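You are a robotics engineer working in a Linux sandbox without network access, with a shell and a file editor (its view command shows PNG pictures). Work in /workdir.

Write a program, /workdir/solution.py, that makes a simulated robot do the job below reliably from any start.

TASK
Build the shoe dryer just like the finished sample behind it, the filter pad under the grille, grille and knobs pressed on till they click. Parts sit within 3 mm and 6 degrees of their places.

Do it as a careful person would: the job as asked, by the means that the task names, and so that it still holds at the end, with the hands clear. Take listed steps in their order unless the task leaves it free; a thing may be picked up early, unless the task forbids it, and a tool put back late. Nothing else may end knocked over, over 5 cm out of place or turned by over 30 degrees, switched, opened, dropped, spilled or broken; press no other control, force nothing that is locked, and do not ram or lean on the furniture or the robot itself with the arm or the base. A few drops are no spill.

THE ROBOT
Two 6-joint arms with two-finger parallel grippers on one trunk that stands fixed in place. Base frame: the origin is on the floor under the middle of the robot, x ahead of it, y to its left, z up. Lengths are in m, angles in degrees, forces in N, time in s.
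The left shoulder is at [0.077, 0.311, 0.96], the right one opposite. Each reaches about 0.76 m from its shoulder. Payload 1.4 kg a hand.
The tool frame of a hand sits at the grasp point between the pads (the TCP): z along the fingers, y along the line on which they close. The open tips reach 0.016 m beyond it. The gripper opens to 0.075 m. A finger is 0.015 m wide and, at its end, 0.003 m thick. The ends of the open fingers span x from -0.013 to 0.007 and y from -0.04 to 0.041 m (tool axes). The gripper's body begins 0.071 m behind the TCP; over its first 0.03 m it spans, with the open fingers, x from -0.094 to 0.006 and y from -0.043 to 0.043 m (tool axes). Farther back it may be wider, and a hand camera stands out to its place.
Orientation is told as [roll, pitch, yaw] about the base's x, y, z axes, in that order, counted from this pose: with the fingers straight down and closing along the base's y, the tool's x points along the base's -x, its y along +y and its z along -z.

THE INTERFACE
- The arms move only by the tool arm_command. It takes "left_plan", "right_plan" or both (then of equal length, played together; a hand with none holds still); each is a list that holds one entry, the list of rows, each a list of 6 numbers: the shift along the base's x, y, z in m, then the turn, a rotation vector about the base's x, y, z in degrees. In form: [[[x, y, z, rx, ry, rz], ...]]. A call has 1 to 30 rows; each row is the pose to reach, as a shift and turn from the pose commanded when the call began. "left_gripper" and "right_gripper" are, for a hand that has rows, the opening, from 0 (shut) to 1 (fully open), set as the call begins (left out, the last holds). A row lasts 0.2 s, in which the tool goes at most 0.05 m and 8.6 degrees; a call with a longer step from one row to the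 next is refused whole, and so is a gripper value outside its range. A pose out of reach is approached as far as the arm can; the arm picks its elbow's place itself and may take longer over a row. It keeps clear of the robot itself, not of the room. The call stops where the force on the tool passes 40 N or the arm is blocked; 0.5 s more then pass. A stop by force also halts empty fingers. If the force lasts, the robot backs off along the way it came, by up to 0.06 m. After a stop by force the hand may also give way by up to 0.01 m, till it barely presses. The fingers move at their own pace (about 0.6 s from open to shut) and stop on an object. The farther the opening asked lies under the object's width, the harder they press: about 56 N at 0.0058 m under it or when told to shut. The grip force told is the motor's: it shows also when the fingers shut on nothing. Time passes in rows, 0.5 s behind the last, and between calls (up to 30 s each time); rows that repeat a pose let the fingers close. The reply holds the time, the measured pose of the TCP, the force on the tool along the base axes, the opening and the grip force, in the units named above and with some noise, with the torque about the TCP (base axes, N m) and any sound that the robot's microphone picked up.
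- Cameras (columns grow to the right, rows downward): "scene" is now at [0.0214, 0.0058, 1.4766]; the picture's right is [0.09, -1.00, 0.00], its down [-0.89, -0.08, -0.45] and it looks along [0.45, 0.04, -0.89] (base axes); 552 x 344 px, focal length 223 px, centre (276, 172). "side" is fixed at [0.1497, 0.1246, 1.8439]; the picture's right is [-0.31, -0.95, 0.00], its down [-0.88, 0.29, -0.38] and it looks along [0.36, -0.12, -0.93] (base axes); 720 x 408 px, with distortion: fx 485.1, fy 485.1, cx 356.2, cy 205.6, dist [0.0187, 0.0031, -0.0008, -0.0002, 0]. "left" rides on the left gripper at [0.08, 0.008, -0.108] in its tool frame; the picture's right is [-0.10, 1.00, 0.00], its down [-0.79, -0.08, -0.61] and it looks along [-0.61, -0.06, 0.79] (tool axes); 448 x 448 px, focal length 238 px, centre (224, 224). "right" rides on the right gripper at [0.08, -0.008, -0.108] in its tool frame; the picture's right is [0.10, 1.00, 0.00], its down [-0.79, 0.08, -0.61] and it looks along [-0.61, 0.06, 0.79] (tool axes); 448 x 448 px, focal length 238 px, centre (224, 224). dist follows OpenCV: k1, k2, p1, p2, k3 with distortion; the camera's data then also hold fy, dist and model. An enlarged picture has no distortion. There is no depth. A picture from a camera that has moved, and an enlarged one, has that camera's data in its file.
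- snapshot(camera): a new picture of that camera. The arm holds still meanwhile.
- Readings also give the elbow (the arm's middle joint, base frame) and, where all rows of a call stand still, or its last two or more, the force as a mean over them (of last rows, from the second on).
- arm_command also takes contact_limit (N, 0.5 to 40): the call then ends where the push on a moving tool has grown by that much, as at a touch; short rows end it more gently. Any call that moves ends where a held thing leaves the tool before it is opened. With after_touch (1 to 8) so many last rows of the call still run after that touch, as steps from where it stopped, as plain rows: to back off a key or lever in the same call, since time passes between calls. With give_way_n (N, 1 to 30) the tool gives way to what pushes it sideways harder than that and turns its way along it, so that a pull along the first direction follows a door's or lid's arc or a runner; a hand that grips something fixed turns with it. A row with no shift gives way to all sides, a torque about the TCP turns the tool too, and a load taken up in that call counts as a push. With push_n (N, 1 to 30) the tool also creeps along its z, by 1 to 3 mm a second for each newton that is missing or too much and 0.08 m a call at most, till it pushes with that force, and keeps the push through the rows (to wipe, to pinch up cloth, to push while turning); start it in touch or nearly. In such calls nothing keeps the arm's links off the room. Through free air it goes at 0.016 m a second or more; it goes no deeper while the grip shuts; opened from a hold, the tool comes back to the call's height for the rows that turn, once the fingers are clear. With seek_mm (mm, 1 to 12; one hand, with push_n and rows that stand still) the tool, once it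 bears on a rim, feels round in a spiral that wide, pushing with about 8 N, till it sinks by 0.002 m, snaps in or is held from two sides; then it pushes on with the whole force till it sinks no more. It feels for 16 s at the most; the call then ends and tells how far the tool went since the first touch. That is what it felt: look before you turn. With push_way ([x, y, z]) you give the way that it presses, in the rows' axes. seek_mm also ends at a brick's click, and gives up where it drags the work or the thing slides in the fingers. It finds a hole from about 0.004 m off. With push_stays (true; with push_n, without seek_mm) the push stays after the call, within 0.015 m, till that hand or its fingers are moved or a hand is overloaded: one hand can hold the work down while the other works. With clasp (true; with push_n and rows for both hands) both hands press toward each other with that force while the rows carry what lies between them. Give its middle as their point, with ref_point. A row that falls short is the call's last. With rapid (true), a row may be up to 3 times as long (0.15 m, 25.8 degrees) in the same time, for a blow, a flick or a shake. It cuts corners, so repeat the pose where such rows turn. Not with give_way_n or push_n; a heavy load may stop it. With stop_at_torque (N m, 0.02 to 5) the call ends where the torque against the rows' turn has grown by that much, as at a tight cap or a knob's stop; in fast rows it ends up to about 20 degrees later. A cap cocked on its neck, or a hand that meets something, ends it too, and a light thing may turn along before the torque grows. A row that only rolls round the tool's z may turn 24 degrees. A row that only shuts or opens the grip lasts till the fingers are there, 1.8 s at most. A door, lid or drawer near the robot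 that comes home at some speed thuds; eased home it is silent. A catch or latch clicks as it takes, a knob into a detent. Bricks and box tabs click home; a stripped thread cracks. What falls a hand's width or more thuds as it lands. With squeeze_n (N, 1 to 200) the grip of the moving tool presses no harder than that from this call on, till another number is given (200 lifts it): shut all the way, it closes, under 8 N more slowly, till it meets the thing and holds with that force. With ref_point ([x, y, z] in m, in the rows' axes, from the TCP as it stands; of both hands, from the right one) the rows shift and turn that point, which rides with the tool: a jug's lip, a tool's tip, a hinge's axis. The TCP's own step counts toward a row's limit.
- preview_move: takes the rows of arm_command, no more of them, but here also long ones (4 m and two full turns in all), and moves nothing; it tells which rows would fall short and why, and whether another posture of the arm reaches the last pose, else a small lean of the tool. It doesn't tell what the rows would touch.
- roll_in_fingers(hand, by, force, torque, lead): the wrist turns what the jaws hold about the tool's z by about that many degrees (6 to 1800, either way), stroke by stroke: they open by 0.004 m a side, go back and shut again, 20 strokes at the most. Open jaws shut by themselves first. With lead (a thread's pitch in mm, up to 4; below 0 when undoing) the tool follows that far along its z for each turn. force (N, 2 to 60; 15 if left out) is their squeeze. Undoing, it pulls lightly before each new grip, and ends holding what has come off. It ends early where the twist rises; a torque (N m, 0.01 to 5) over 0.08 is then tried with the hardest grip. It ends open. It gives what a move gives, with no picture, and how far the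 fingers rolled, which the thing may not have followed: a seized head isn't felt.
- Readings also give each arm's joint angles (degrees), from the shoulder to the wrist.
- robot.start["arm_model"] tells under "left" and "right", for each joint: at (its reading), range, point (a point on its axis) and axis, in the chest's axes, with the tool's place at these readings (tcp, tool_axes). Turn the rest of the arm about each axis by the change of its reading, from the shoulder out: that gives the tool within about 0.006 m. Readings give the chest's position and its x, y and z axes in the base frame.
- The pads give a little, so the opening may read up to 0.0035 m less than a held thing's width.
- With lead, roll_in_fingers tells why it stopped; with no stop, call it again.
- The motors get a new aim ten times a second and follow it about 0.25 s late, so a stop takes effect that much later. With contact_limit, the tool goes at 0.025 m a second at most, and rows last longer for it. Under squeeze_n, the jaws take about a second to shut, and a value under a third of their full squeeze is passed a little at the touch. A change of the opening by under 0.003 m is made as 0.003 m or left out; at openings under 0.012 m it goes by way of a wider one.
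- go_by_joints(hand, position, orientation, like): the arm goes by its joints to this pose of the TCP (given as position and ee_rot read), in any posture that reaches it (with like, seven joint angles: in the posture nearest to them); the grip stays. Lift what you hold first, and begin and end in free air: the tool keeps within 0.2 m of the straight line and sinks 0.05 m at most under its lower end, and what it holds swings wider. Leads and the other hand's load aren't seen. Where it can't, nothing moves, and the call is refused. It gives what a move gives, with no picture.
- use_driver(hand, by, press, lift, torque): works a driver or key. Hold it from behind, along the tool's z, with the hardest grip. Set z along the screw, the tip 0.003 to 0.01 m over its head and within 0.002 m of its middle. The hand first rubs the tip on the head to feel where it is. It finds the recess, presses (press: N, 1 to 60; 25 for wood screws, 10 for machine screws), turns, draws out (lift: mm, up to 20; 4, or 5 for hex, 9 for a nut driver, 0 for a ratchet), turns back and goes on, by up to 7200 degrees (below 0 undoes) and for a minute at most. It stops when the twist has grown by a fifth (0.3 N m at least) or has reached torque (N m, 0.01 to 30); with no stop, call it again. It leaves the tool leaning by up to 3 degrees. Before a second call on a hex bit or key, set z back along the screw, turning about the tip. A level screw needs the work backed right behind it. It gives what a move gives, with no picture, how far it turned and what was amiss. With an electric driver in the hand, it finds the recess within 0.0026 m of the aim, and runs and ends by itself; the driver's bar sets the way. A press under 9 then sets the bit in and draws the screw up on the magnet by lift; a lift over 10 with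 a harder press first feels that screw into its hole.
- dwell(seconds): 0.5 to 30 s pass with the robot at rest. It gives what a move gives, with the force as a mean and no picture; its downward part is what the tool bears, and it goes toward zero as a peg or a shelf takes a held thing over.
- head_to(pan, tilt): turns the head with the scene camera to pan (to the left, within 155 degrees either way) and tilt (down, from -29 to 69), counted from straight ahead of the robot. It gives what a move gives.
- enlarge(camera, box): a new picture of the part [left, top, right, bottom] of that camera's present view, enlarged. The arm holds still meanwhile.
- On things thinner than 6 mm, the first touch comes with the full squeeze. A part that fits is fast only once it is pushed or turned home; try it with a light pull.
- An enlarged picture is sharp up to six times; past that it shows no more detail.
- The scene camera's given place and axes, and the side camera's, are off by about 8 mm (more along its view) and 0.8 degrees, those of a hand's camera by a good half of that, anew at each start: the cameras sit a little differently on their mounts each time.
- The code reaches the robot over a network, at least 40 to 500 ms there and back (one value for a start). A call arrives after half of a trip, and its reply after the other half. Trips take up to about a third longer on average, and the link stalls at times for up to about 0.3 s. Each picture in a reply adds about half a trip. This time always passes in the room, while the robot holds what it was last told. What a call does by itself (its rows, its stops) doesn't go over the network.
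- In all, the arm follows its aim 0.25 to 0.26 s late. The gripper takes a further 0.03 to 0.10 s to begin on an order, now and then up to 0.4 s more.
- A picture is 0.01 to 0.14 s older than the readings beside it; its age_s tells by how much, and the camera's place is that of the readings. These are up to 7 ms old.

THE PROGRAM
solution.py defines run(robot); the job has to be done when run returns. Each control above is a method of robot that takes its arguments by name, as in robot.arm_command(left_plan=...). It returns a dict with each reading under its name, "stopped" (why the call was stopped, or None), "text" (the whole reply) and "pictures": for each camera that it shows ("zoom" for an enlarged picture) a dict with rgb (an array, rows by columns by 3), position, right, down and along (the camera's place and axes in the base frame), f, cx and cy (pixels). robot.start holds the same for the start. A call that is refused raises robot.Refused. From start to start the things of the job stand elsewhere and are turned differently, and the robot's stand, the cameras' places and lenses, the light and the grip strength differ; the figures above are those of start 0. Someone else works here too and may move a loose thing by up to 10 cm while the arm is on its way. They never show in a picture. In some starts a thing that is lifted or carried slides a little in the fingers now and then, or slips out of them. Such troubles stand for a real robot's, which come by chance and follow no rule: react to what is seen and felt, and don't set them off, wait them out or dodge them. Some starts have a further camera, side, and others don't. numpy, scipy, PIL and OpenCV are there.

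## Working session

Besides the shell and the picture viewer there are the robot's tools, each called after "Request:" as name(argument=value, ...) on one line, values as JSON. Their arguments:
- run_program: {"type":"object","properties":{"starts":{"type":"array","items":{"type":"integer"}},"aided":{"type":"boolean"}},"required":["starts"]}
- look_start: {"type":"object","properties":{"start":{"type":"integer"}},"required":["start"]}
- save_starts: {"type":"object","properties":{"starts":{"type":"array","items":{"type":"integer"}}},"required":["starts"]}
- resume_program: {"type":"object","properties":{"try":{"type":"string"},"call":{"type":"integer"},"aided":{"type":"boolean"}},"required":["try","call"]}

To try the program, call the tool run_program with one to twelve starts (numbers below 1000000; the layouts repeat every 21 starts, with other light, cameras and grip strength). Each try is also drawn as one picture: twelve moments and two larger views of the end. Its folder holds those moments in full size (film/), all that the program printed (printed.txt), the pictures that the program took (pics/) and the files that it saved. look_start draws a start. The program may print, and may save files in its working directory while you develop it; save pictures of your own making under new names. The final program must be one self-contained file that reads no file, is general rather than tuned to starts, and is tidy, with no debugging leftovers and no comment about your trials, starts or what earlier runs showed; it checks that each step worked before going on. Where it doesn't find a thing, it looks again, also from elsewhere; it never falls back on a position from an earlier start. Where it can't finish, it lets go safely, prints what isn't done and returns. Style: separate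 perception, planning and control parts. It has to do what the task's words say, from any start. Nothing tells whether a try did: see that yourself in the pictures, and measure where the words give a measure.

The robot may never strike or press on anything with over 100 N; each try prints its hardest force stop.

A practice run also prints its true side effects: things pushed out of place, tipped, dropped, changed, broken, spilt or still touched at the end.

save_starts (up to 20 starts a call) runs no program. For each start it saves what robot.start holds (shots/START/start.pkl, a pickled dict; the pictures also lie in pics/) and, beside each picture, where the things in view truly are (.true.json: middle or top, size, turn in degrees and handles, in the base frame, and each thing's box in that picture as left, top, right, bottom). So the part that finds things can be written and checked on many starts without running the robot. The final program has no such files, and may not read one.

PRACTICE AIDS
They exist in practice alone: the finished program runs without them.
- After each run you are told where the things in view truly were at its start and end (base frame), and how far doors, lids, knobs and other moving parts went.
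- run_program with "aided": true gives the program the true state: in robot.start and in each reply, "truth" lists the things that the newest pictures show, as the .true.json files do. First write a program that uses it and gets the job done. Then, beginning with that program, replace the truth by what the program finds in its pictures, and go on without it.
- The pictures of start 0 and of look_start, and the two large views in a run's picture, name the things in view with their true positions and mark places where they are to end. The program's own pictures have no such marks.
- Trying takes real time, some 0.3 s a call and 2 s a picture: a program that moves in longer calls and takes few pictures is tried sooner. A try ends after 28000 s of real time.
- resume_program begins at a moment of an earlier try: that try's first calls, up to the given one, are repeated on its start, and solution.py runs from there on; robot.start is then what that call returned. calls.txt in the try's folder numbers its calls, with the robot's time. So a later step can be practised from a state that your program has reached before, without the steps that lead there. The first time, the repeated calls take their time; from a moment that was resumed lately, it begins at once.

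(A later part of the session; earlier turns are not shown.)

Request:
run_program(starts=[104,125,105,106,108,110,112,113,114,116,119,122])

```text
start 104: the program ran to its end; ended at 1032 s after 697 calls; force stops 0; side effects: none; picture: runs/044_start104/film.png
truly, at the start (base frame, m): long duct middle [0.645, 0.45, 0.807], turned -34.0 degrees; long duct middle [0.552, -0.156, 0.807], turned -38.0 degrees; short duct middle [0.481, 0.43, 0.787], turned -169.0 degrees; short duct middle [0.688, 0.082, 0.787], turned 39.0 degrees; shoe nozzle middle [0.551, -0.021, 0.763], turned -12.0 degrees; shoe nozzle middle [0.399, 0.219, 0.763], turned 109.0 degrees; mitten nozzle middle [0.416, 0.292, 0.769], turned -14.0 degrees; mitten nozzle middle [0.671, -0.15, 0.769], turned -67.0 degrees; filter pad middle [0.375, 0.099, 0.749], turned 132.0 degrees; cedar block middle [0.477, -0.071, 0.762], turned 77.0 degrees; filter grille middle [0.355, 0.399, 0.746], turned -19.0 degrees; heat knob middle [0.398, 0.496, 0.749], turned -73.0 degrees; timer knob middle [0.412, -0.128, 0.749], turned -111.0 degrees; dryer base middle [0.52, 0.18, 0.771], turned -90.0 degrees
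truly, at the end (base frame, m): long duct middle [0.549, 0.273, 0.837], turned -90.0 degrees; long duct middle [0.549, 0.211, 0.837], turned -90.0 degrees; short duct middle [0.55, 0.149, 0.817], turned 90.0 degrees; short duct middle [0.55, 0.087, 0.817], turned 90.0 degrees; shoe nozzle middle [0.539, 0.211, 0.913], turned -90.0 degrees; shoe nozzle middle [0.539, 0.273, 0.913], turned -90.0 degrees; mitten nozzle middle [0.55, 0.149, 0.879], turned -90.0 degrees; mitten nozzle middle [0.55, 0.087, 0.879], turned -89.0 degrees; filter pad middle [0.487, 0.25, 0.779], turned 90.0 degrees; cedar block middle [0.488, 0.18, 0.792], turned 92.0 degrees; filter grille middle [0.487, 0.25, 0.796], turned -90.0 degrees; heat knob middle [0.488, 0.132, 0.8], turned -104.0 degrees; timer knob middle [0.488, 0.082, 0.8], turned -111.0 degrees
The shoe dryer is built.

start 125: the program ran to its end; ended at 988 s after 638 calls; force stops 0; side effects: none; picture: runs/044_start125/film.png
truly, at the start (base frame, m): long duct middle [0.645, 0.45, 0.807], turned -34.0 degrees; long duct middle [0.552, -0.156, 0.807], turned -38.0 degrees; short duct middle [0.481, 0.43, 0.787], turned -169.0 degrees; short duct middle [0.688, 0.082, 0.787], turned 39.0 degrees; shoe nozzle middle [0.551, -0.021, 0.763], turned -12.0 degrees; shoe nozzle middle [0.399, 0.219, 0.763], turned 109.0 degrees; mitten nozzle middle [0.416, 0.292, 0.769], turned -14.0 degrees; mitten nozzle middle [0.671, -0.15, 0.769], turned -67.0 degrees; filter pad middle [0.375, 0.099, 0.749], turned 132.0 degrees; cedar block middle [0.477, -0.071, 0.762], turned 77.0 degrees; filter grille middle [0.355, 0.399, 0.746], turned -19.0 degrees; heat knob middle [0.398, 0.496, 0.749], turned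 -73.0 degrees; timer knob middle [0.412, -0.128, 0.749], turned -111.0 degrees; dryer base middle [0.52, 0.18, 0.771], turned -90.0 degrees
truly, at the end (base frame, m): long duct middle [0.55, 0.211, 0.837], turned -90.0 degrees; long duct middle [0.55, 0.273, 0.837], turned -90.0 degrees; short duct middle [0.55, 0.149, 0.817], turned 90.0 degrees; short duct middle [0.55, 0.087, 0.817], turned 90.0 degrees; shoe nozzle middle [0.54, 0.21, 0.913], turned -90.0 degrees; shoe nozzle middle [0.54, 0.273, 0.913], turned -90.0 degrees; mitten nozzle middle [0.551, 0.148, 0.879], turned -90.0 degrees; mitten nozzle middle [0.55, 0.087, 0.879], turned -90.0 degrees; filter pad middle [0.488, 0.25, 0.779], turned 90.0 degrees; cedar block middle [0.488, 0.18, 0.792], turned 90.0 degrees; filter grille middle [0.488, 0.25, 0.796], turned -90.0 degrees; heat knob middle [0.488, 0.132, 0.8], turned -104.0 degrees; timer knob middle [0.488, 0.082, 0.8], turned -128.0 degrees
Setback: the filter pad isn't where it was.
Setback: the shoe nozzle stands otherwise than planned.
Setback: the shoe nozzle isn't where it was.
The shoe dryer is built.

start 105: the program ran to its end; ended at 1129 s after 649 calls; force stops 0; side effects: none; picture: runs/044_start105/film.png
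truly, at the start (base frame, m): long duct middle [0.531, 0.485, 0.807], turned 52.0 degrees; long duct middle [0.343, -0.328, 0.807], turned -67.0 degrees; short duct middle [0.517, 0.231, 0.787], turned -39.0 degrees; short duct middle [0.558, -0.366, 0.787], turned 82.0 degrees; shoe nozzle middle [0.549, -0.191, 0.763], turned 82.0 degrees; shoe nozzle middle [0.576, 0.348, 0.763], turned 89.0 degrees; mitten nozzle middle [0.627, 0.24, 0.769], turned 59.0 degrees; mitten nozzle middle [0.472, -0.196, 0.769], turned 73.0 degrees; filter pad middle [0.395, -0.033, 0.749], turned -42.0 degrees; cedar block middle [0.61, -0.271, 0.762], turned 17.0 degrees; filter grille middle [0.384, 0.065, 0.746], turned -172.0 degrees; heat knob middle [0.375, 0.139, 0.749], turned -58.0 degrees; timer knob middle [0.339, -0.163, 0.749], turned -98.0 degrees
truly, at the end (base frame, m): long duct middle [0.55, 0.123, 0.837], turned 90.0 degrees; long duct middle [0.55, 0.061, 0.837], turned -90.0 degrees; short duct middle [0.55, -0.063, 0.817], turned -90.0 degrees; short duct middle [0.55, -0.001, 0.817], turned 90.0 degrees; shoe nozzle middle [0.54, 0.123, 0.913], turned -90.0 degrees; shoe nozzle middle [0.539, 0.061, 0.913], turned -90.0 degrees; mitten nozzle middle [0.55, -0.063, 0.879], turned 90.0 degrees; mitten nozzle middle [0.55, 0.0, 0.879], turned 90.0 degrees; filter pad middle [0.488, 0.101, 0.779], turned 90.0 degrees; cedar block middle [0.488, 0.03, 0.792], turned 89.0 degrees; filter grille middle [0.488, 0.1, 0.796], turned 90.0 degrees; heat knob middle [0.488, -0.018, 0.8], turned 61.0 degrees; timer knob middle [0.488, -0.068, 0.8], turned -174.0 degrees
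The shoe dryer is built.

start 106: the program ran to its end; ended at 1171 s after 638 calls; force stops 0; side effects: none; picture: runs/044_start106/film.png
truly, at the start (base frame, m): long duct middle [0.731, -0.032, 0.807], turned 176.0 degrees; long duct middle [0.5, -0.426, 0.807], turned 123.0 degrees; short duct middle [0.516, 0.075, 0.787], turned 144.0 degrees; short duct middle [0.575, -0.4, 0.787], turned -18.0 degrees; shoe nozzle middle [0.4, -0.144, 0.763], turned 53.0 degrees; shoe nozzle middle [0.628, 0.01, 0.763], turned 89.0 degrees; mitten nozzle middle [0.532, 0.223, 0.769], turned 91.0 degrees; mitten nozzle middle [0.512, -0.517, 0.769], turned 162.0 degrees; filter pad middle [0.499, -0.353, 0.749], turned -103.0 degrees; cedar block middle [0.441, -0.204, 0.762], turned -100.0 degrees; filter grille middle [0.424, -0.032, 0.746], turned -158.0 degrees; heat knob middle [0.47, 0.166, 0.749], turned -86.0 degrees; timer knob middle [0.428, -0.33, 0.749], turned 34.0 degrees; dryer base middle [0.57, -0.17, 0.771], turned -90.0 degrees; folded football shirt middle [0.525, 0.707, 0.791], turned -90.0 degrees; folded football shirt middle [0.52, 0.708, 0.771], turned -89.0 degrees
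truly, at the end (base frame, m): long duct middle [0.6, -0.139, 0.837], turned -90.0 degrees; long duct middle [0.6, -0.077, 0.837], turned 90.0 degrees; short duct middle [0.6, -0.201, 0.817], turned 90.0 degrees; short duct middle [0.6, -0.263, 0.817], turned -90.0 degrees; shoe nozzle middle [0.59, -0.077, 0.913], turned -90.0 degrees; shoe nozzle middle [0.59, -0.139, 0.913], turned -90.0 degrees; mitten nozzle middle [0.601, -0.263, 0.879], turned 90.0 degrees; mitten nozzle middle [0.6, -0.2, 0.879], turned -90.0 degrees; filter pad middle [0.539, -0.1, 0.779], turned 90.0 degrees; cedar block middle [0.538, -0.17, 0.792], turned -90.0 degrees; filter grille middle [0.538, -0.1, 0.796], turned 90.0 degrees; heat knob middle [0.538, -0.218, 0.8], turned 141.0 degrees; timer knob middle [0.538, -0.268, 0.8], turned -56.0 degrees
The shoe dryer is built.

start 108: the program ran to its end; ended at 926 s after 545 calls; force stops 0; side effects: none; picture: runs/044_start108/film.png
truly, at the start (base frame, m): long duct middle [0.352, 0.632, 0.807], turned -75.0 degrees; long duct middle [0.431, 0.295, 0.807], turned 52.0 degrees; short duct middle [0.307, 0.584, 0.787], turned -113.0 degrees; short duct middle [0.579, 0.231, 0.787], turned -157.0 degrees; shoe nozzle middle [0.603, 0.516, 0.763], turned -144.0 degrees; shoe nozzle middle [0.189, 0.635, 0.763], turned -51.0 degrees; mitten nozzle middle [0.528, 0.506, 0.769], turned 113.0 degrees; mitten nozzle middle [0.655, 0.237, 0.769], turned -39.0 degrees; filter pad middle [0.485, 0.238, 0.749], turned 161.0 degrees; cedar block middle [0.75, 0.187, 0.762], turned -84.0 degrees; filter grille middle [0.33, 0.353, 0.746], turned -175.0 degrees; heat knob middle [0.129, 0.666, 0.749], turned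 -23.0 degrees; timer knob middle [0.555, 0.044, 0.749], turned 83.0 degrees; dryer base middle [0.417, 0.46, 0.771], turned -45.0 degrees
truly, at the end (base frame, m): long duct middle [0.417, 0.502, 0.837], turned -45.0 degrees; long duct middle [0.373, 0.547, 0.837], turned 135.0 degrees; short duct middle [0.504, 0.415, 0.817], turned 135.0 degrees; short duct middle [0.461, 0.459, 0.817], turned 135.0 degrees; shoe nozzle middle [0.41, 0.495, 0.913], turned -45.0 degrees; shoe nozzle middle [0.366, 0.539, 0.913], turned -45.0 degrees; mitten nozzle middle [0.46, 0.459, 0.879], turned -45.0 degrees; mitten nozzle middle [0.505, 0.415, 0.879], turned -45.0 degrees; filter pad middle [0.345, 0.486, 0.779], turned -45.0 degrees; cedar block middle [0.395, 0.437, 0.792], turned -45.0 degrees; filter grille middle [0.345, 0.486, 0.796], turned 135.0 degrees; heat knob middle [0.429, 0.403, 0.8], turned -66.0 degrees; timer knob middle [0.464, 0.368, 0.8], turned 55.0 degrees
The shoe dryer is built.

start 110: the program ran to its end; ended at 1257 s after 756 calls; force stops 0; side effects: none; picture: runs/044_start110/film.png
truly, at the start (base frame, m): long duct middle [0.705, 0.023, 0.807], turned -23.0 degrees; long duct middle [0.589, -0.271, 0.807], turned 8.0 degrees; short duct middle [0.581, 0.153, 0.787], turned -2.0 degrees; short duct middle [0.361, -0.432, 0.787], turned -110.0 degrees; shoe nozzle middle [0.419, -0.137, 0.763], turned 161.0 degrees; shoe nozzle middle [0.57, 0.336, 0.763], turned -40.0 degrees; mitten nozzle middle [0.623, 0.228, 0.769], turned 160.0 degrees; mitten nozzle middle [0.431, -0.469, 0.769], turned -160.0 degrees; filter pad middle [0.483, -0.297, 0.749], turned 39.0 degrees; cedar block middle [0.372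, -0.325, 0.762], turned -143.0 degrees; filter grille middle [0.409, -0.016, 0.746], turned 6.0 degrees; heat knob middle [0.482, 0.232, 0.749], turned -113.0 degrees; timer knob middle [0.484, -0.366, 0.749], turned 54.0 degrees; dryer base middle [0.57, -0.07, 0.771], turned -90.0 degrees
truly, at the end (base frame, m): long duct middle [0.6, 0.023, 0.837], turned -90.0 degrees; long duct middle [0.6, -0.039, 0.837], turned -90.0 degrees; short duct middle [0.6, -0.163, 0.817], turned -90.0 degrees; short duct middle [0.6, -0.101, 0.817], turned -90.0 degrees; shoe nozzle middle [0.59, -0.039, 0.913], turned -90.0 degrees; shoe nozzle middle [0.59, 0.023, 0.913], turned -90.0 degrees; mitten nozzle middle [0.601, -0.163, 0.879], turned 90.0 degrees; mitten nozzle middle [0.6, -0.1, 0.879], turned -90.0 degrees; filter pad middle [0.538, 0.0, 0.779], turned 90.0 degrees; cedar block middle [0.538, -0.07, 0.792], turned -90.0 degrees; filter grille middle [0.538, 0.0, 0.796], turned -90.0 degrees; heat knob middle [0.538, -0.118, 0.8], turned -153.0 degrees; timer knob middle [0.538, -0.168, 0.8], turned 112.0 degrees
The shoe dryer is built.

start 112: the program ran to its end; ended at 1941 s after 970 calls; force stops 0; side effects: sd nozzle1 on the floor; picture: runs/044_start112/film.png
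truly, at the start (base frame, m): long duct middle [0.678, 0.13, 0.807], turned 3.0 degrees; long duct middle [0.476, -0.239, 0.807], turned -57.0 degrees; short duct middle [0.5, -0.039, 0.787], turned -170.0 degrees; short duct middle [0.476, -0.587, 0.787], turned 136.0 degrees; shoe nozzle middle [0.646, -0.448, 0.763], turned -75.0 degrees; shoe nozzle middle [0.533, 0.125, 0.763], turned 63.0 degrees; mitten nozzle middle [0.409, -0.186, 0.769], turned -127.0 degrees; mitten nozzle middle [0.557, -0.465, 0.769], turned 88.0 degrees; filter pad middle [0.57, -0.395, 0.749], turned -121.0 degrees; cedar block middle [0.484, -0.31, 0.762], turned -50.0 degrees; filter grille middle [0.459, -0.118, 0.746], turned -1.0 degrees; heat knob middle [0.57, 0.061, 0.749], turned -97.0 degrees; timer knob middle [0.477, -0.518, 0.749], turned 89.0 degrees
truly, at the end (base frame, m): long duct middle [0.65, -0.089, 0.837], turned -90.0 degrees; long duct middle [0.65, -0.027, 0.837], turned -90.0 degrees; short duct middle [0.65, -0.151, 0.817], turned 90.0 degrees; short duct middle [0.65, -0.213, 0.817], turned 90.0 degrees; shoe nozzle middle [0.64, -0.026, 0.913], turned -90.0 degrees; shoe nozzle middle [0.251, 0.218, 0.023], turned 14.0 degrees; mitten nozzle middle [0.651, -0.151, 0.879], turned -90.0 degrees; mitten nozzle middle [0.651, -0.213, 0.879], turned 90.0 degrees; filter pad middle [0.588, -0.05, 0.779], turned -90.0 degrees; cedar block middle [0.589, -0.12, 0.792], turned -90.0 degrees; filter grille middle [0.588, -0.05, 0.796], turned 90.0 degrees; heat knob middle [0.588, -0.168, 0.8], turned -157.0 degrees; timer knob middle [0.588, -0.218, 0.8], turned -121.0 degrees
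Setback: the shoe nozzle isn't where it was.
Setback: the right arm was stopped (stopped in row 16 (right hand): the held thing left the tool; the commanded pose is now the measured one).
Not done: shoe nozzle.

start 113: the program ran to its end; ended at 788 s after 523 calls; force stops 0; side effects: none; picture: runs/044_start113/film.png
truly, at the start (base frame, m): long duct middle [0.691, 0.027, 0.807], turned 70.0 degrees; long duct middle [0.563, -0.488, 0.807], turned 125.0 degrees; short duct middle [0.357, -0.282, 0.787], turned -119.0 degrees; short duct middle [0.602, -0.307, 0.787], turned -95.0 degrees; shoe nozzle middle [0.263, -0.284, 0.763], turned -107.0 degrees; shoe nozzle middle [0.491, 0.091, 0.763], turned -38.0 degrees; mitten nozzle middle [0.476, -0.021, 0.769], turned -32.0 degrees; mitten nozzle middle [0.352, -0.452, 0.769], turned 171.0 degrees; filter pad middle [0.325, -0.379, 0.749], turned -138.0 degrees; cedar block middle [0.492, -0.487, 0.762], turned -61.0 degrees; filter grille middle [0.346, -0.116, 0.746], turned 13.0 degrees; heat knob middle [0.35, -0.031, 0.749], turned 45.0 degrees; timer knob middle [0.294, -0.508, 0.749], turned -102.0 degrees; dryer base middle [0.47, -0.27, 0.771], turned -90.0 degrees
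truly, at the end (base frame, m): long duct middle [0.5, -0.239, 0.837], turned 90.0 degrees; long duct middle [0.5, -0.177, 0.837], turned 90.0 degrees; short duct middle [0.5, -0.301, 0.817], turned 90.0 degrees; short duct middle [0.5, -0.363, 0.817], turned -90.0 degrees; shoe nozzle middle [0.49, -0.24, 0.913], turned -90.0 degrees; shoe nozzle middle [0.49, -0.177, 0.913], turned -90.0 degrees; mitten nozzle middle [0.501, -0.302, 0.879], turned -90.0 degrees; mitten nozzle middle [0.501, -0.362, 0.879], turned -90.0 degrees; filter pad middle [0.438, -0.2, 0.779], turned -90.0 degrees; cedar block middle [0.439, -0.27, 0.792], turned -90.0 degrees; filter grille middle [0.438, -0.2, 0.796], turned 90.0 degrees; heat knob middle [0.438, -0.318, 0.8], turned -43.0 degrees; timer knob middle [0.438, -0.368, 0.8], turned -117.0 degrees; folded football shirt middle [0.425, 0.607, 0.791], turned -90.0 degrees; folded football shirt middle [0.42, 0.608, 0.771], turned -89.0 degrees; folded football shirt middle [0.419, 0.603, 0.75], turned -91.0 degrees
The shoe dryer is built.

start 114: the program ran to its end; ended at 1028 s after 653 calls; force stops 0; side effects: none; picture: runs/044_start114/film.png
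truly, at the start (base frame, m): long duct middle [0.517, 0.505, 0.807], turned -90.0 degrees; long duct middle [0.633, 0.008, 0.807], turned 172.0 degrees; short duct middle [0.503, 0.346, 0.787], turned 96.0 degrees; short duct middle [0.336, -0.191, 0.787], turned 139.0 degrees; shoe nozzle middle [0.73, -0.105, 0.763], turned 175.0 degrees; shoe nozzle middle [0.361, 0.254, 0.763], turned -152.0 degrees; mitten nozzle middle [0.63, 0.075, 0.769], turned -67.0 degrees; mitten nozzle middle [0.373, -0.255, 0.769], turned 8.0 degrees; filter pad middle [0.375, -0.067, 0.749], turned 11.0 degrees; cedar block middle [0.503, -0.171, 0.762], turned -36.0 degrees; filter grille middle [0.344, 0.142, 0.746], turned -110.0 degrees; heat knob middle [0.378, 0.457, 0.749], turned 149.0 degrees; timer knob middle [0.314, -0.284, 0.749], turned 164.0 degrees; dryer base middle [0.52, 0.08, 0.771], turned -90.0 degrees
truly, at the end (base frame, m): long duct middle [0.55, 0.173, 0.837], turned -90.0 degrees; long duct middle [0.55, 0.111, 0.837], turned 90.0 degrees; short duct middle [0.55, 0.049, 0.817], turned 90.0 degrees; short duct middle [0.55, -0.013, 0.817], turned 90.0 degrees; shoe nozzle middle [0.54, 0.111, 0.913], turned -90.0 degrees; shoe nozzle middle [0.54, 0.173, 0.913], turned -90.0 degrees; mitten nozzle middle [0.551, -0.013, 0.879], turned -90.0 degrees; mitten nozzle middle [0.55, 0.048, 0.879], turned 90.0 degrees; filter pad middle [0.488, 0.15, 0.779], turned -90.0 degrees; cedar block middle [0.488, 0.08, 0.792], turned 90.0 degrees; filter grille middle [0.488, 0.15, 0.796], turned 90.0 degrees; heat knob middle [0.488, 0.032, 0.8], turned 135.0 degrees; timer knob middle [0.488, -0.018, 0.8], turned 180.0 degrees
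Setback: the left arm was stopped (stopped in row 6 (left hand): the held thing left the tool; the commanded pose is now the measured one).
The shoe dryer is built.

start 116: the program ran to its end; ended at 1053 s after 641 calls; force stops 0; side effects: none; picture: runs/044_start116/film.png
truly, at the start (base frame, m): long duct middle [0.399, 0.288, 0.807], turned 51.0 degrees; long duct middle [0.594, -0.309, 0.807], turned 119.0 degrees; short duct middle [0.663, 0.107, 0.787], turned 97.0 degrees; short duct middle [0.432, -0.426, 0.787], turned 115.0 degrees; shoe nozzle middle [0.47, -0.249, 0.763], turned 164.0 degrees; shoe nozzle middle [0.631, 0.387, 0.763], turned -30.0 degrees; mitten nozzle middle [0.468, 0.33, 0.769], turned -19.0 degrees; mitten nozzle middle [0.697, -0.299, 0.769], turned -15.0 degrees; filter pad middle [0.429, -0.128, 0.749], turned -83.0 degrees; cedar block middle [0.717, -0.08, 0.762], turned 86.0 degrees; filter grille middle [0.4, 0.086, 0.746], turned -94.0 degrees; heat knob middle [0.491, 0.147, 0.749], turned -52.0 degrees; timer knob middle [0.414, -0.303, 0.749], turned -92.0 degrees
truly, at the end (base frame, m): long duct middle [0.6, 0.073, 0.837], turned 90.0 degrees; long duct middle [0.6, 0.011, 0.837], turned 90.0 degrees; short duct middle [0.6, -0.113, 0.817], turned 91.0 degrees; short duct middle [0.6, -0.051, 0.817], turned 90.0 degrees; shoe nozzle middle [0.59, 0.012, 0.913], turned -91.0 degrees; shoe nozzle middle [0.59, 0.073, 0.913], turned -91.0 degrees; mitten nozzle middle [0.6, -0.051, 0.879], turned -90.0 degrees; mitten nozzle middle [0.601, -0.112, 0.879], turned -89.0 degrees; filter pad middle [0.538, 0.05, 0.779], turned -90.0 degrees; cedar block middle [0.538, -0.02,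 0.792], turned 91.0 degrees; filter grille middle [0.538, 0.05, 0.796], turned 90.0 degrees; heat knob middle [0.538, -0.068, 0.8], turned -95.0 degrees; timer knob middle [0.538, -0.118, 0.8], turned 57.0 degrees
The shoe dryer is built.

start 119: the program ran to its end; ended at 2799 s after 1710 calls; force stops 0; side effects: none; picture: runs/044_start119/film.png
truly, at the start (base frame, m): long duct middle [0.534, 0.258, 0.807], turned 27.0 degrees; long duct middle [0.492, -0.115, 0.807], turned -114.0 degrees; short duct middle [0.756, 0.151, 0.787], turned -85.0 degrees; short duct middle [0.47, -0.047, 0.787], turned 48.0 degrees; shoe nozzle middle [0.783, -0.239, 0.763], turned -56.0 degrees; shoe nozzle middle [0.563, 0.149, 0.763], turned -175.0 degrees; mitten nozzle middle [0.578, 0.38, 0.769], turned 163.0 degrees; mitten nozzle middle [0.693, -0.255, 0.769], turned -91.0 degrees; filter pad middle [0.47, -0.193, 0.749], turned 143.0 degrees; cedar block middle [0.544, -0.346, 0.762], turned 106.0 degrees; filter grille middle [0.461, 0.044, 0.746], turned -21.0 degrees; heat knob middle [0.519, 0.329, 0.749], turned 29.0 degrees; timer knob middle [0.533, -0.419, 0.749], turned -145.0 degrees
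truly, at the end (base frame, m): 
Setback: the filter grille isn't in the fingers as planned.
Setback: the filter grille has shifted too far in the fingers.
Setback: the left arm was stopped (stopped in row 5 (left hand): the held thing left the tool; the commanded pose is now the measured one).
Setback: the left arm doesn't follow its command.
Setback: the filter grille isn't where it was.
Setback: the filter grille isn't where it was.
Setback: the filter grille isn't where it was.
Not done: filter grille, heat knob, timer knob, cedar block, short duct, short duct, mitten nozzle, mitten nozzle, long duct, long duct, shoe nozzle, shoe nozzle.

start 122: the program ran to its end; ended at 1243 s after 628 calls; force stops 0; side effects: none; picture: runs/044_start122/film.png
truly, at the start (base frame, m): long duct middle [0.612, 0.058, 0.807], turned -87.0 degrees; long duct middle [0.615, -0.287, 0.807], turned -121.0 degrees; short duct middle [0.53, 0.336, 0.787], turned 65.0 degrees; short duct middle [0.469, -0.186, 0.787], turned -25.0 degrees; shoe nozzle middle [0.542, -0.217, 0.763], turned 120.0 degrees; shoe nozzle middle [0.457, 0.324, 0.763], turned 143.0 degrees; mitten nozzle middle [0.634, 0.265, 0.769], turned -123.0 degrees; mitten nozzle middle [0.518, -0.29, 0.769], turned -162.0 degrees; filter pad middle [0.412, -0.068, 0.749], turned -62.0 degrees; cedar block middle [0.548, -0.083, 0.762], turned 93.0 degrees; filter grille middle [0.394, 0.168, 0.746], turned 62.0 degrees; heat knob middle [0.37, 0.307, 0.749], turned -97.0 degrees; timer knob middle [0.36, -0.146, 0.749], turned -156.0 degrees; dryer base middle [0.52, 0.08, 0.771], turned -90.0 degrees
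truly, at the end (base frame, m): long duct middle [0.55, 0.173, 0.837], turned -90.0 degrees; long duct middle [0.55, 0.111, 0.837], turned -90.0 degrees; short duct middle [0.55, 0.049, 0.817], turned 90.0 degrees; short duct middle [0.55, -0.013, 0.817], turned -90.0 degrees; shoe nozzle middle [0.54, 0.111, 0.913], turned -90.0 degrees; shoe nozzle middle [0.54, 0.173, 0.913], turned -90.0 degrees; mitten nozzle middle [0.55, 0.049, 0.879], turned -90.0 degrees; mitten nozzle middle [0.551, -0.012, 0.879], turned -90.0 degrees; filter pad middle [0.488, 0.15, 0.779], turned 90.0 degrees; cedar block middle [0.488, 0.08, 0.792], turned 91.0 degrees; filter grille middle [0.488, 0.15, 0.796], turned 90.0 degrees; heat knob middle [0.488, 0.032, 0.8], turned -142.0 degrees; timer knob middle [0.488, -0.018, 0.8], turned -139.0 degrees
The shoe dryer is built.
```

```bash
cd /workdir; cp solution.py dev/solution_044.py; ls runs/044_start119 runs/044_start119/film; ls runs/044_start119/pics | wc -l; head -c 1500 runs/044_start119/calls.txt; echo; grep -n -i "left the\|stopped" runs/044_start11[249]/calls.txt | cut -c1-220
```

```text
runs/044_start119:
calls.txt
film
film.png
pics
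printed.txt
solution.py

runs/044_start119/film:
00_0s.png
01_55s.png
02_148s.png
03_247s.png
04_400s.png
05_622s.png
06_957s.png
07_1196s.png
08_1475s.png
09_1815s.png
10_2481s.png
11_2799s.png
1546
1 3.4 s arm_command
2 7.6 s arm_command
3 7.7 s snapshot
4 9.2 s head_to
5 9.3 s snapshot
6 9.5 s enlarge
7 9.8 s enlarge
8 10.4 s enlarge
9 14.3 s arm_command
10 16.2 s arm_command
11 16.3 s enlarge
12 16.4 s enlarge
13 16.6 s enlarge
14 16.7 s enlarge
15 16.9 s enlarge
16 17.0 s enlarge
17 26.3 s arm_command
18 26.4 s snapshot
19 31.0 s arm_command
20 31.1 s snapshot
21 37.7 s arm_command
22 37.8 s snapshot
23 41.0 s arm_command
24 41.1 s snapshot
25 46.0 s arm_command
26 46.1 s snapshot
27 50.2 s arm_command
28 50.4 s snapshot
29 54.9 s arm_command
30 55.0 s snapshot
31 62.0 s arm_command
32 67.1 s arm_command
33 67.2 s snapshot
34 72.0 s arm_command
35 72.2 s snapshot
36 79.3 s arm_command
37 80.3 s arm_command
38 80.4 s snapshot
39 87.3 s arm_command
40 88.3 s arm_command
41 88.3 s snapshot
42 92.1 s arm_command
43 92.2 s snapshot
44 96.7 s arm_command
45 96.8 s snapshot
46 99.5 s arm_command
47 99.6 s snapshot
48 105.8 s arm_command
49 107.9 s arm_command
50 114.5 s arm_command
51 114.6 s enlarge
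52 117.0 s arm_command
53 119.2 s arm_command
54 121.4 s arm_command
55 121.5 s enlarge
56 124.6 s arm_command
57 126.2 s arm_command
58 126.3 s enlarge
59 133.4 s arm_command
60 133.5 s snapshot
61 133.6 s enlarge
62 133.8 s enlarge
63 136.2 s arm_command
64 138.4 s arm_command
65 140.7 s arm_command
66 140.8 s snapshot
67 140.9 s enlarge
68 141.1 s enlarge
69 143.6 s arm_command
70 145.8 s arm_command
71 148.0 s arm_command
72 148.1 s snapshot
73 148.2 s enlarge
74 148.4 s en
```

View /workdir/runs/044_start119/film.png

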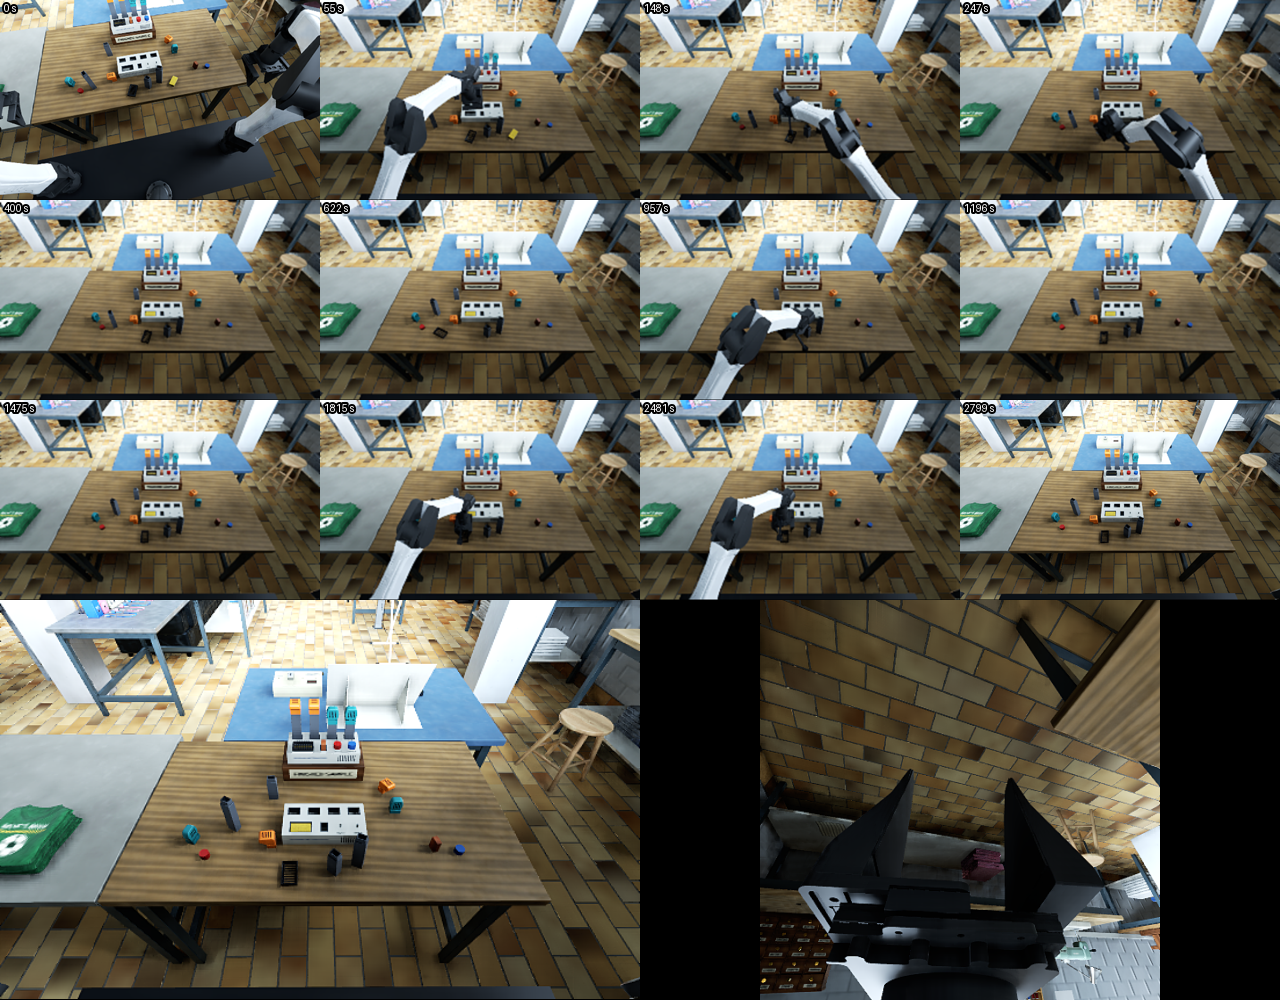

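```bash
cd /workdir && ls runs/044_start119/pics | grep png | sed -n 40,140p | tr '\n' ' '; awk '$1>=80 && $1<=260' runs/044_start119/calls.txt | awk '{printf "%s:%s:%s ",$1,$2,substr($4,1,3)}'; cat runs/044_start119/printed.txt | head -30; cat dev/im.py
```

```text
091_zoom.png 092_zoom.png 094_right.png 095_zoom.png 096_zoom.png 099_right.png 1000_zoom.png 1002_zoom.png 1009_zoom.png 100_zoom.png 1010_zoom.png 1011_zoom.png 1012_zoom.png 1013_zoom.png 1014_zoom.png 1017_zoom.png 101_zoom.png 1020_zoom.png 1023_zoom.png 1025_zoom.png 1033_zoom.png 1034_zoom.png 1035_zoom.png 1036_zoom.png 1037_zoom.png 1038_zoom.png 1041_zoom.png 1044_zoom.png 1047_zoom.png 1048_zoom.png 1054_zoom.png 1055_zoom.png 1056_zoom.png 1057_zoom.png 1058_zoom.png 1059_zoom.png 105_zoom.png 1062_zoom.png 1065_zoom.png 1068_zoom.png 1069_zoom.png 106_zoom.png 1075_zoom.png 1076_zoom.png 1077_zoom.png 1078_zoom.png 1079_zoom.png 107_zoom.png 1080_zoom.png 1083_zoom.png 1086_zoom.png 1089_zoom.png 108_zoom.png 1091_zoom.png 1099_zoom.png 109_zoom.png 1100_zoom.png 1101_zoom.png 1102_zoom.png 1103_zoom.png 1104_zoom.png 1107_zoom.png 110_zoom.png 1110_zoom.png 1113_zoom.png 1115_zoom.png 1121_zoom.png 1122_zoom.png 1123_zoom.png 1124_zoom.png 1125_zoom.png 1126_zoom.png 1129_zoom.png 1132_zoom.png 1135_zoom.png 1136_zoom.png 1142_zoom.png 1143_zoom.png 1144_zoom.png 1145_zoom.png 1146_zoom.png 1147_zoom.png 1150_zoom.png 1153_zoom.png 1156_zoom.png 1158_zoom.png 115_zoom.png 1166_zoom.png 1167_zoom.png 1168_zoom.png 1169_zoom.png 1170_zoom.png 1171_zoom.png 1174_zoom.png 1177_zoom.png 1180_zoom.png 1182_zoom.png 1189_zoom.png 1190_zoom.png 1191_zoom.png 1192_zoom.png 80:153.9:arm 81:154.0:sna 82:154.1:enl 83:154.3:enl 84:161.3:arm 85:162.7:arm 86:162.8:enl 87:162.9:enl 88:163.1:enl 89:163.2:enl 90:163.3:enl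 91:163.5:enl 92:166.5:arm 93:173.2:arm 94:175.4:arm 95:175.5:enl 96:177.8:arm 97:180.1:arm 98:182.3:arm 99:182.4:enl 100:184.1:arm 101:186.7:arm 102:188.1:arm 103:189.1:arm 104:191.2:arm 105:198.0:arm 106:200.2:arm 107:200.3:enl 108:200.4:enl 109:200.6:enl 110:200.7:enl 111:200.9:enl 112:201.0:enl 113:202.7:enl 114:209.4:arm 115:210.2:arm 116:210.3:enl 117:218.7:arm 118:219.5:arm 119:221.7:arm 120:228.3:arm 121:231.9:arm 122:232.0:enl 123:234.7:arm 124:236.9:arm 125:237.0:enl 126:238.9:arm 127:240.6:arm 128:240.7:enl 129:247.5:arm 130:248.7:arm 131:248.8:enl 132:251.2:arm 133:253.0:arm 134:254.2:arm 135:256.4:arm 136:263.2:arm 137:264.8:arm 138:264.9:enl 139:265.0:enl 140:265.1:enl 141:265.3:enl 142:265.4:enl 143:265.6:enl 144:266.8:enl 145:272.9:arm 146:273.0:enl 147:288.1:arm 148:289.7:arm 149:296.2:arm 150:296.3:enl 151:298.5:arm 152:300.7:arm 153:300.8:enl 154:302.8:arm 155:304.4:arm 156:304.5:enl 157:306.8:arm 158:306.9:enl 159:309.2:arm 160:311.0:arm 161:312.2:arm 162:314.2:arm 163:320.4:arm 164:320.5:enl 165:320.7:enl 166:320.8:enl 167:320.9:enl 168:321.1:enl 169:321.3:enl 170:324.2:arm 171:330.9:arm 172:331.0:enl 173:333.3:arm 174:335.5:arm 175:337.7:arm 176:339.9:arm 177:342.2:arm 178:344.4:arm 179:344.5:enl 180:346.4:arm 181:348.4:arm 182:350.0:arm 183:350.1:enl 184:355.1:arm 185:355.2:sna 186:355.4:enl 187:355.5:enl 188:358.4:arm 189:360.6:arm 190:362.8:arm 191:365.0:arm 192:367.2:arm 193:369.4:arm 194:369.5:sna 195:369.6:enl 196:369.8:enl 197:372.8:arm 198:375.0:arm 199:375.1:sna 200:375.3:enl 201:375.4:enl 202:378.0:arm 203:378.1:enl 204:384.4:arm 205:384.5:enl 206:386.8:arm 207:389.1:arm 208:390.5:arm 209:391.5:arm 210:393.7:arm 211:399.7:arm 212:399.8:enl 213:399.9:enl 214:400.1:enl 215:400.2:enl 216:400.4:enl 217:400.6:enl 218:402.4:enl 219:408.5:arm 220:408.6:enl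 221:416.6:arm 222:425.4:arm 223:431.2:arm 224:431.3:enl 225:434.5:arm 226:436.7:arm 227:436.8:enl 228:438.8:arm 229:440.4:arm 230:440.5:enl 231:443.4:arm 232:443.5:enl 233:445.6:arm 234:447.5:arm 235:448.7:arm 236:451.7:arm 237:456.7:arm 238:456.8:enl 239:456.9:enl 240:457.1:enl 241:457.2:enl 242:457.4:enl 243:457.5:enl 244:461.2:arm 245:466.6:arm 246:466.7:enl 247:468.9:arm 248:471.1:arm 249:471.2:enl 250:473.1:arm 251:474.7:arm 252:474.9:enl 253:479.6:arm 254:479.7:enl 255:481.9:arm 256:483.7:arm 257:484.9:arm 258:486.9:arm 259:491.8:arm 260:491.9:enl Setback: the filter grille isn't in the fingers as planned.
Setback: the filter grille has shifted too far in the fingers.
Setback: the left arm was stopped (stopped in row 5 (left hand): the held thing left the tool; the commanded pose is now the measured one).
Setback: the left arm doesn't follow its command.
Setback: the filter grille isn't where it was.
Setback: the filter grille isn't where it was.
Setback: the filter grille isn't where it was.
Not done: filter grille, heat knob, timer knob, cedar block, short duct, short duct, mitten nozzle, mitten nozzle, long duct, long duct, shoe nozzle, shoe nozzle.
# im.py cols height RUN:call ...
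import cv2,glob,numpy as np,sys
cols,H=int(sys.argv[1]),int(sys.argv[2]); ims=[]
for a in sys.argv[3:]:
    r,ns=a.split(':')
    for n in ns.split(','):
        for f in sorted(glob.glob(f'/workdir/runs/{r}/d{int(n):04d}_*.jpg')):
            im=cv2.imread(f); im=cv2.resize(im,(int(im.shape[1]*H/im.shape[0]),H),interpolation=cv2.INTER_AREA); cv2.putText(im,r[-4:]+':'+n,(60,14),0,.5,(0,255,255),2); ims.append(im)
rows=[np.hstack(ims[i:i+cols]) for i in range(0,len(ims),cols)]; W=max(r.shape[1] for r in rows)
cv2.imwrite('/workdir/v/a.png',np.vstack([np.pad(r,((0,0),(0,W-r.shape[1]),(0,0))) for r in rows]))
```

```bash
cd /workdir && wc -l src/*.py solution.py && ls runs/044_start119 | head -20 && cat runs/044_start119/printed.txt | head -60
```

```text
   144 src/a_geometry.py
   274 src/b_models.py
   228 src/b_robot.py
    96 src/b_scene.py
   220 src/c_edges.py
   391 src/d_finding.py
   316 src/e_eyes.py
   408 src/g_planning.py
   501 src/h_control.py
  2578 solution.py
  5156 total
calls.txt
film
film.png
pics
printed.txt
solution.py
Setback: the filter grille isn't in the fingers as planned.
Setback: the filter grille has shifted too far in the fingers.
Setback: the left arm was stopped (stopped in row 5 (left hand): the held thing left the tool; the commanded pose is now the measured one).
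Setback: the left arm doesn't follow its command.
Setback: the filter grille isn't where it was.
Setback: the filter grille isn't where it was.
Setback: the filter grille isn't where it was.
Not done: filter grille, heat knob, timer knob, cedar block, short duct, short duct, mitten nozzle, mitten nozzle, long duct, long duct, shoe nozzle, shoe nozzle.
```

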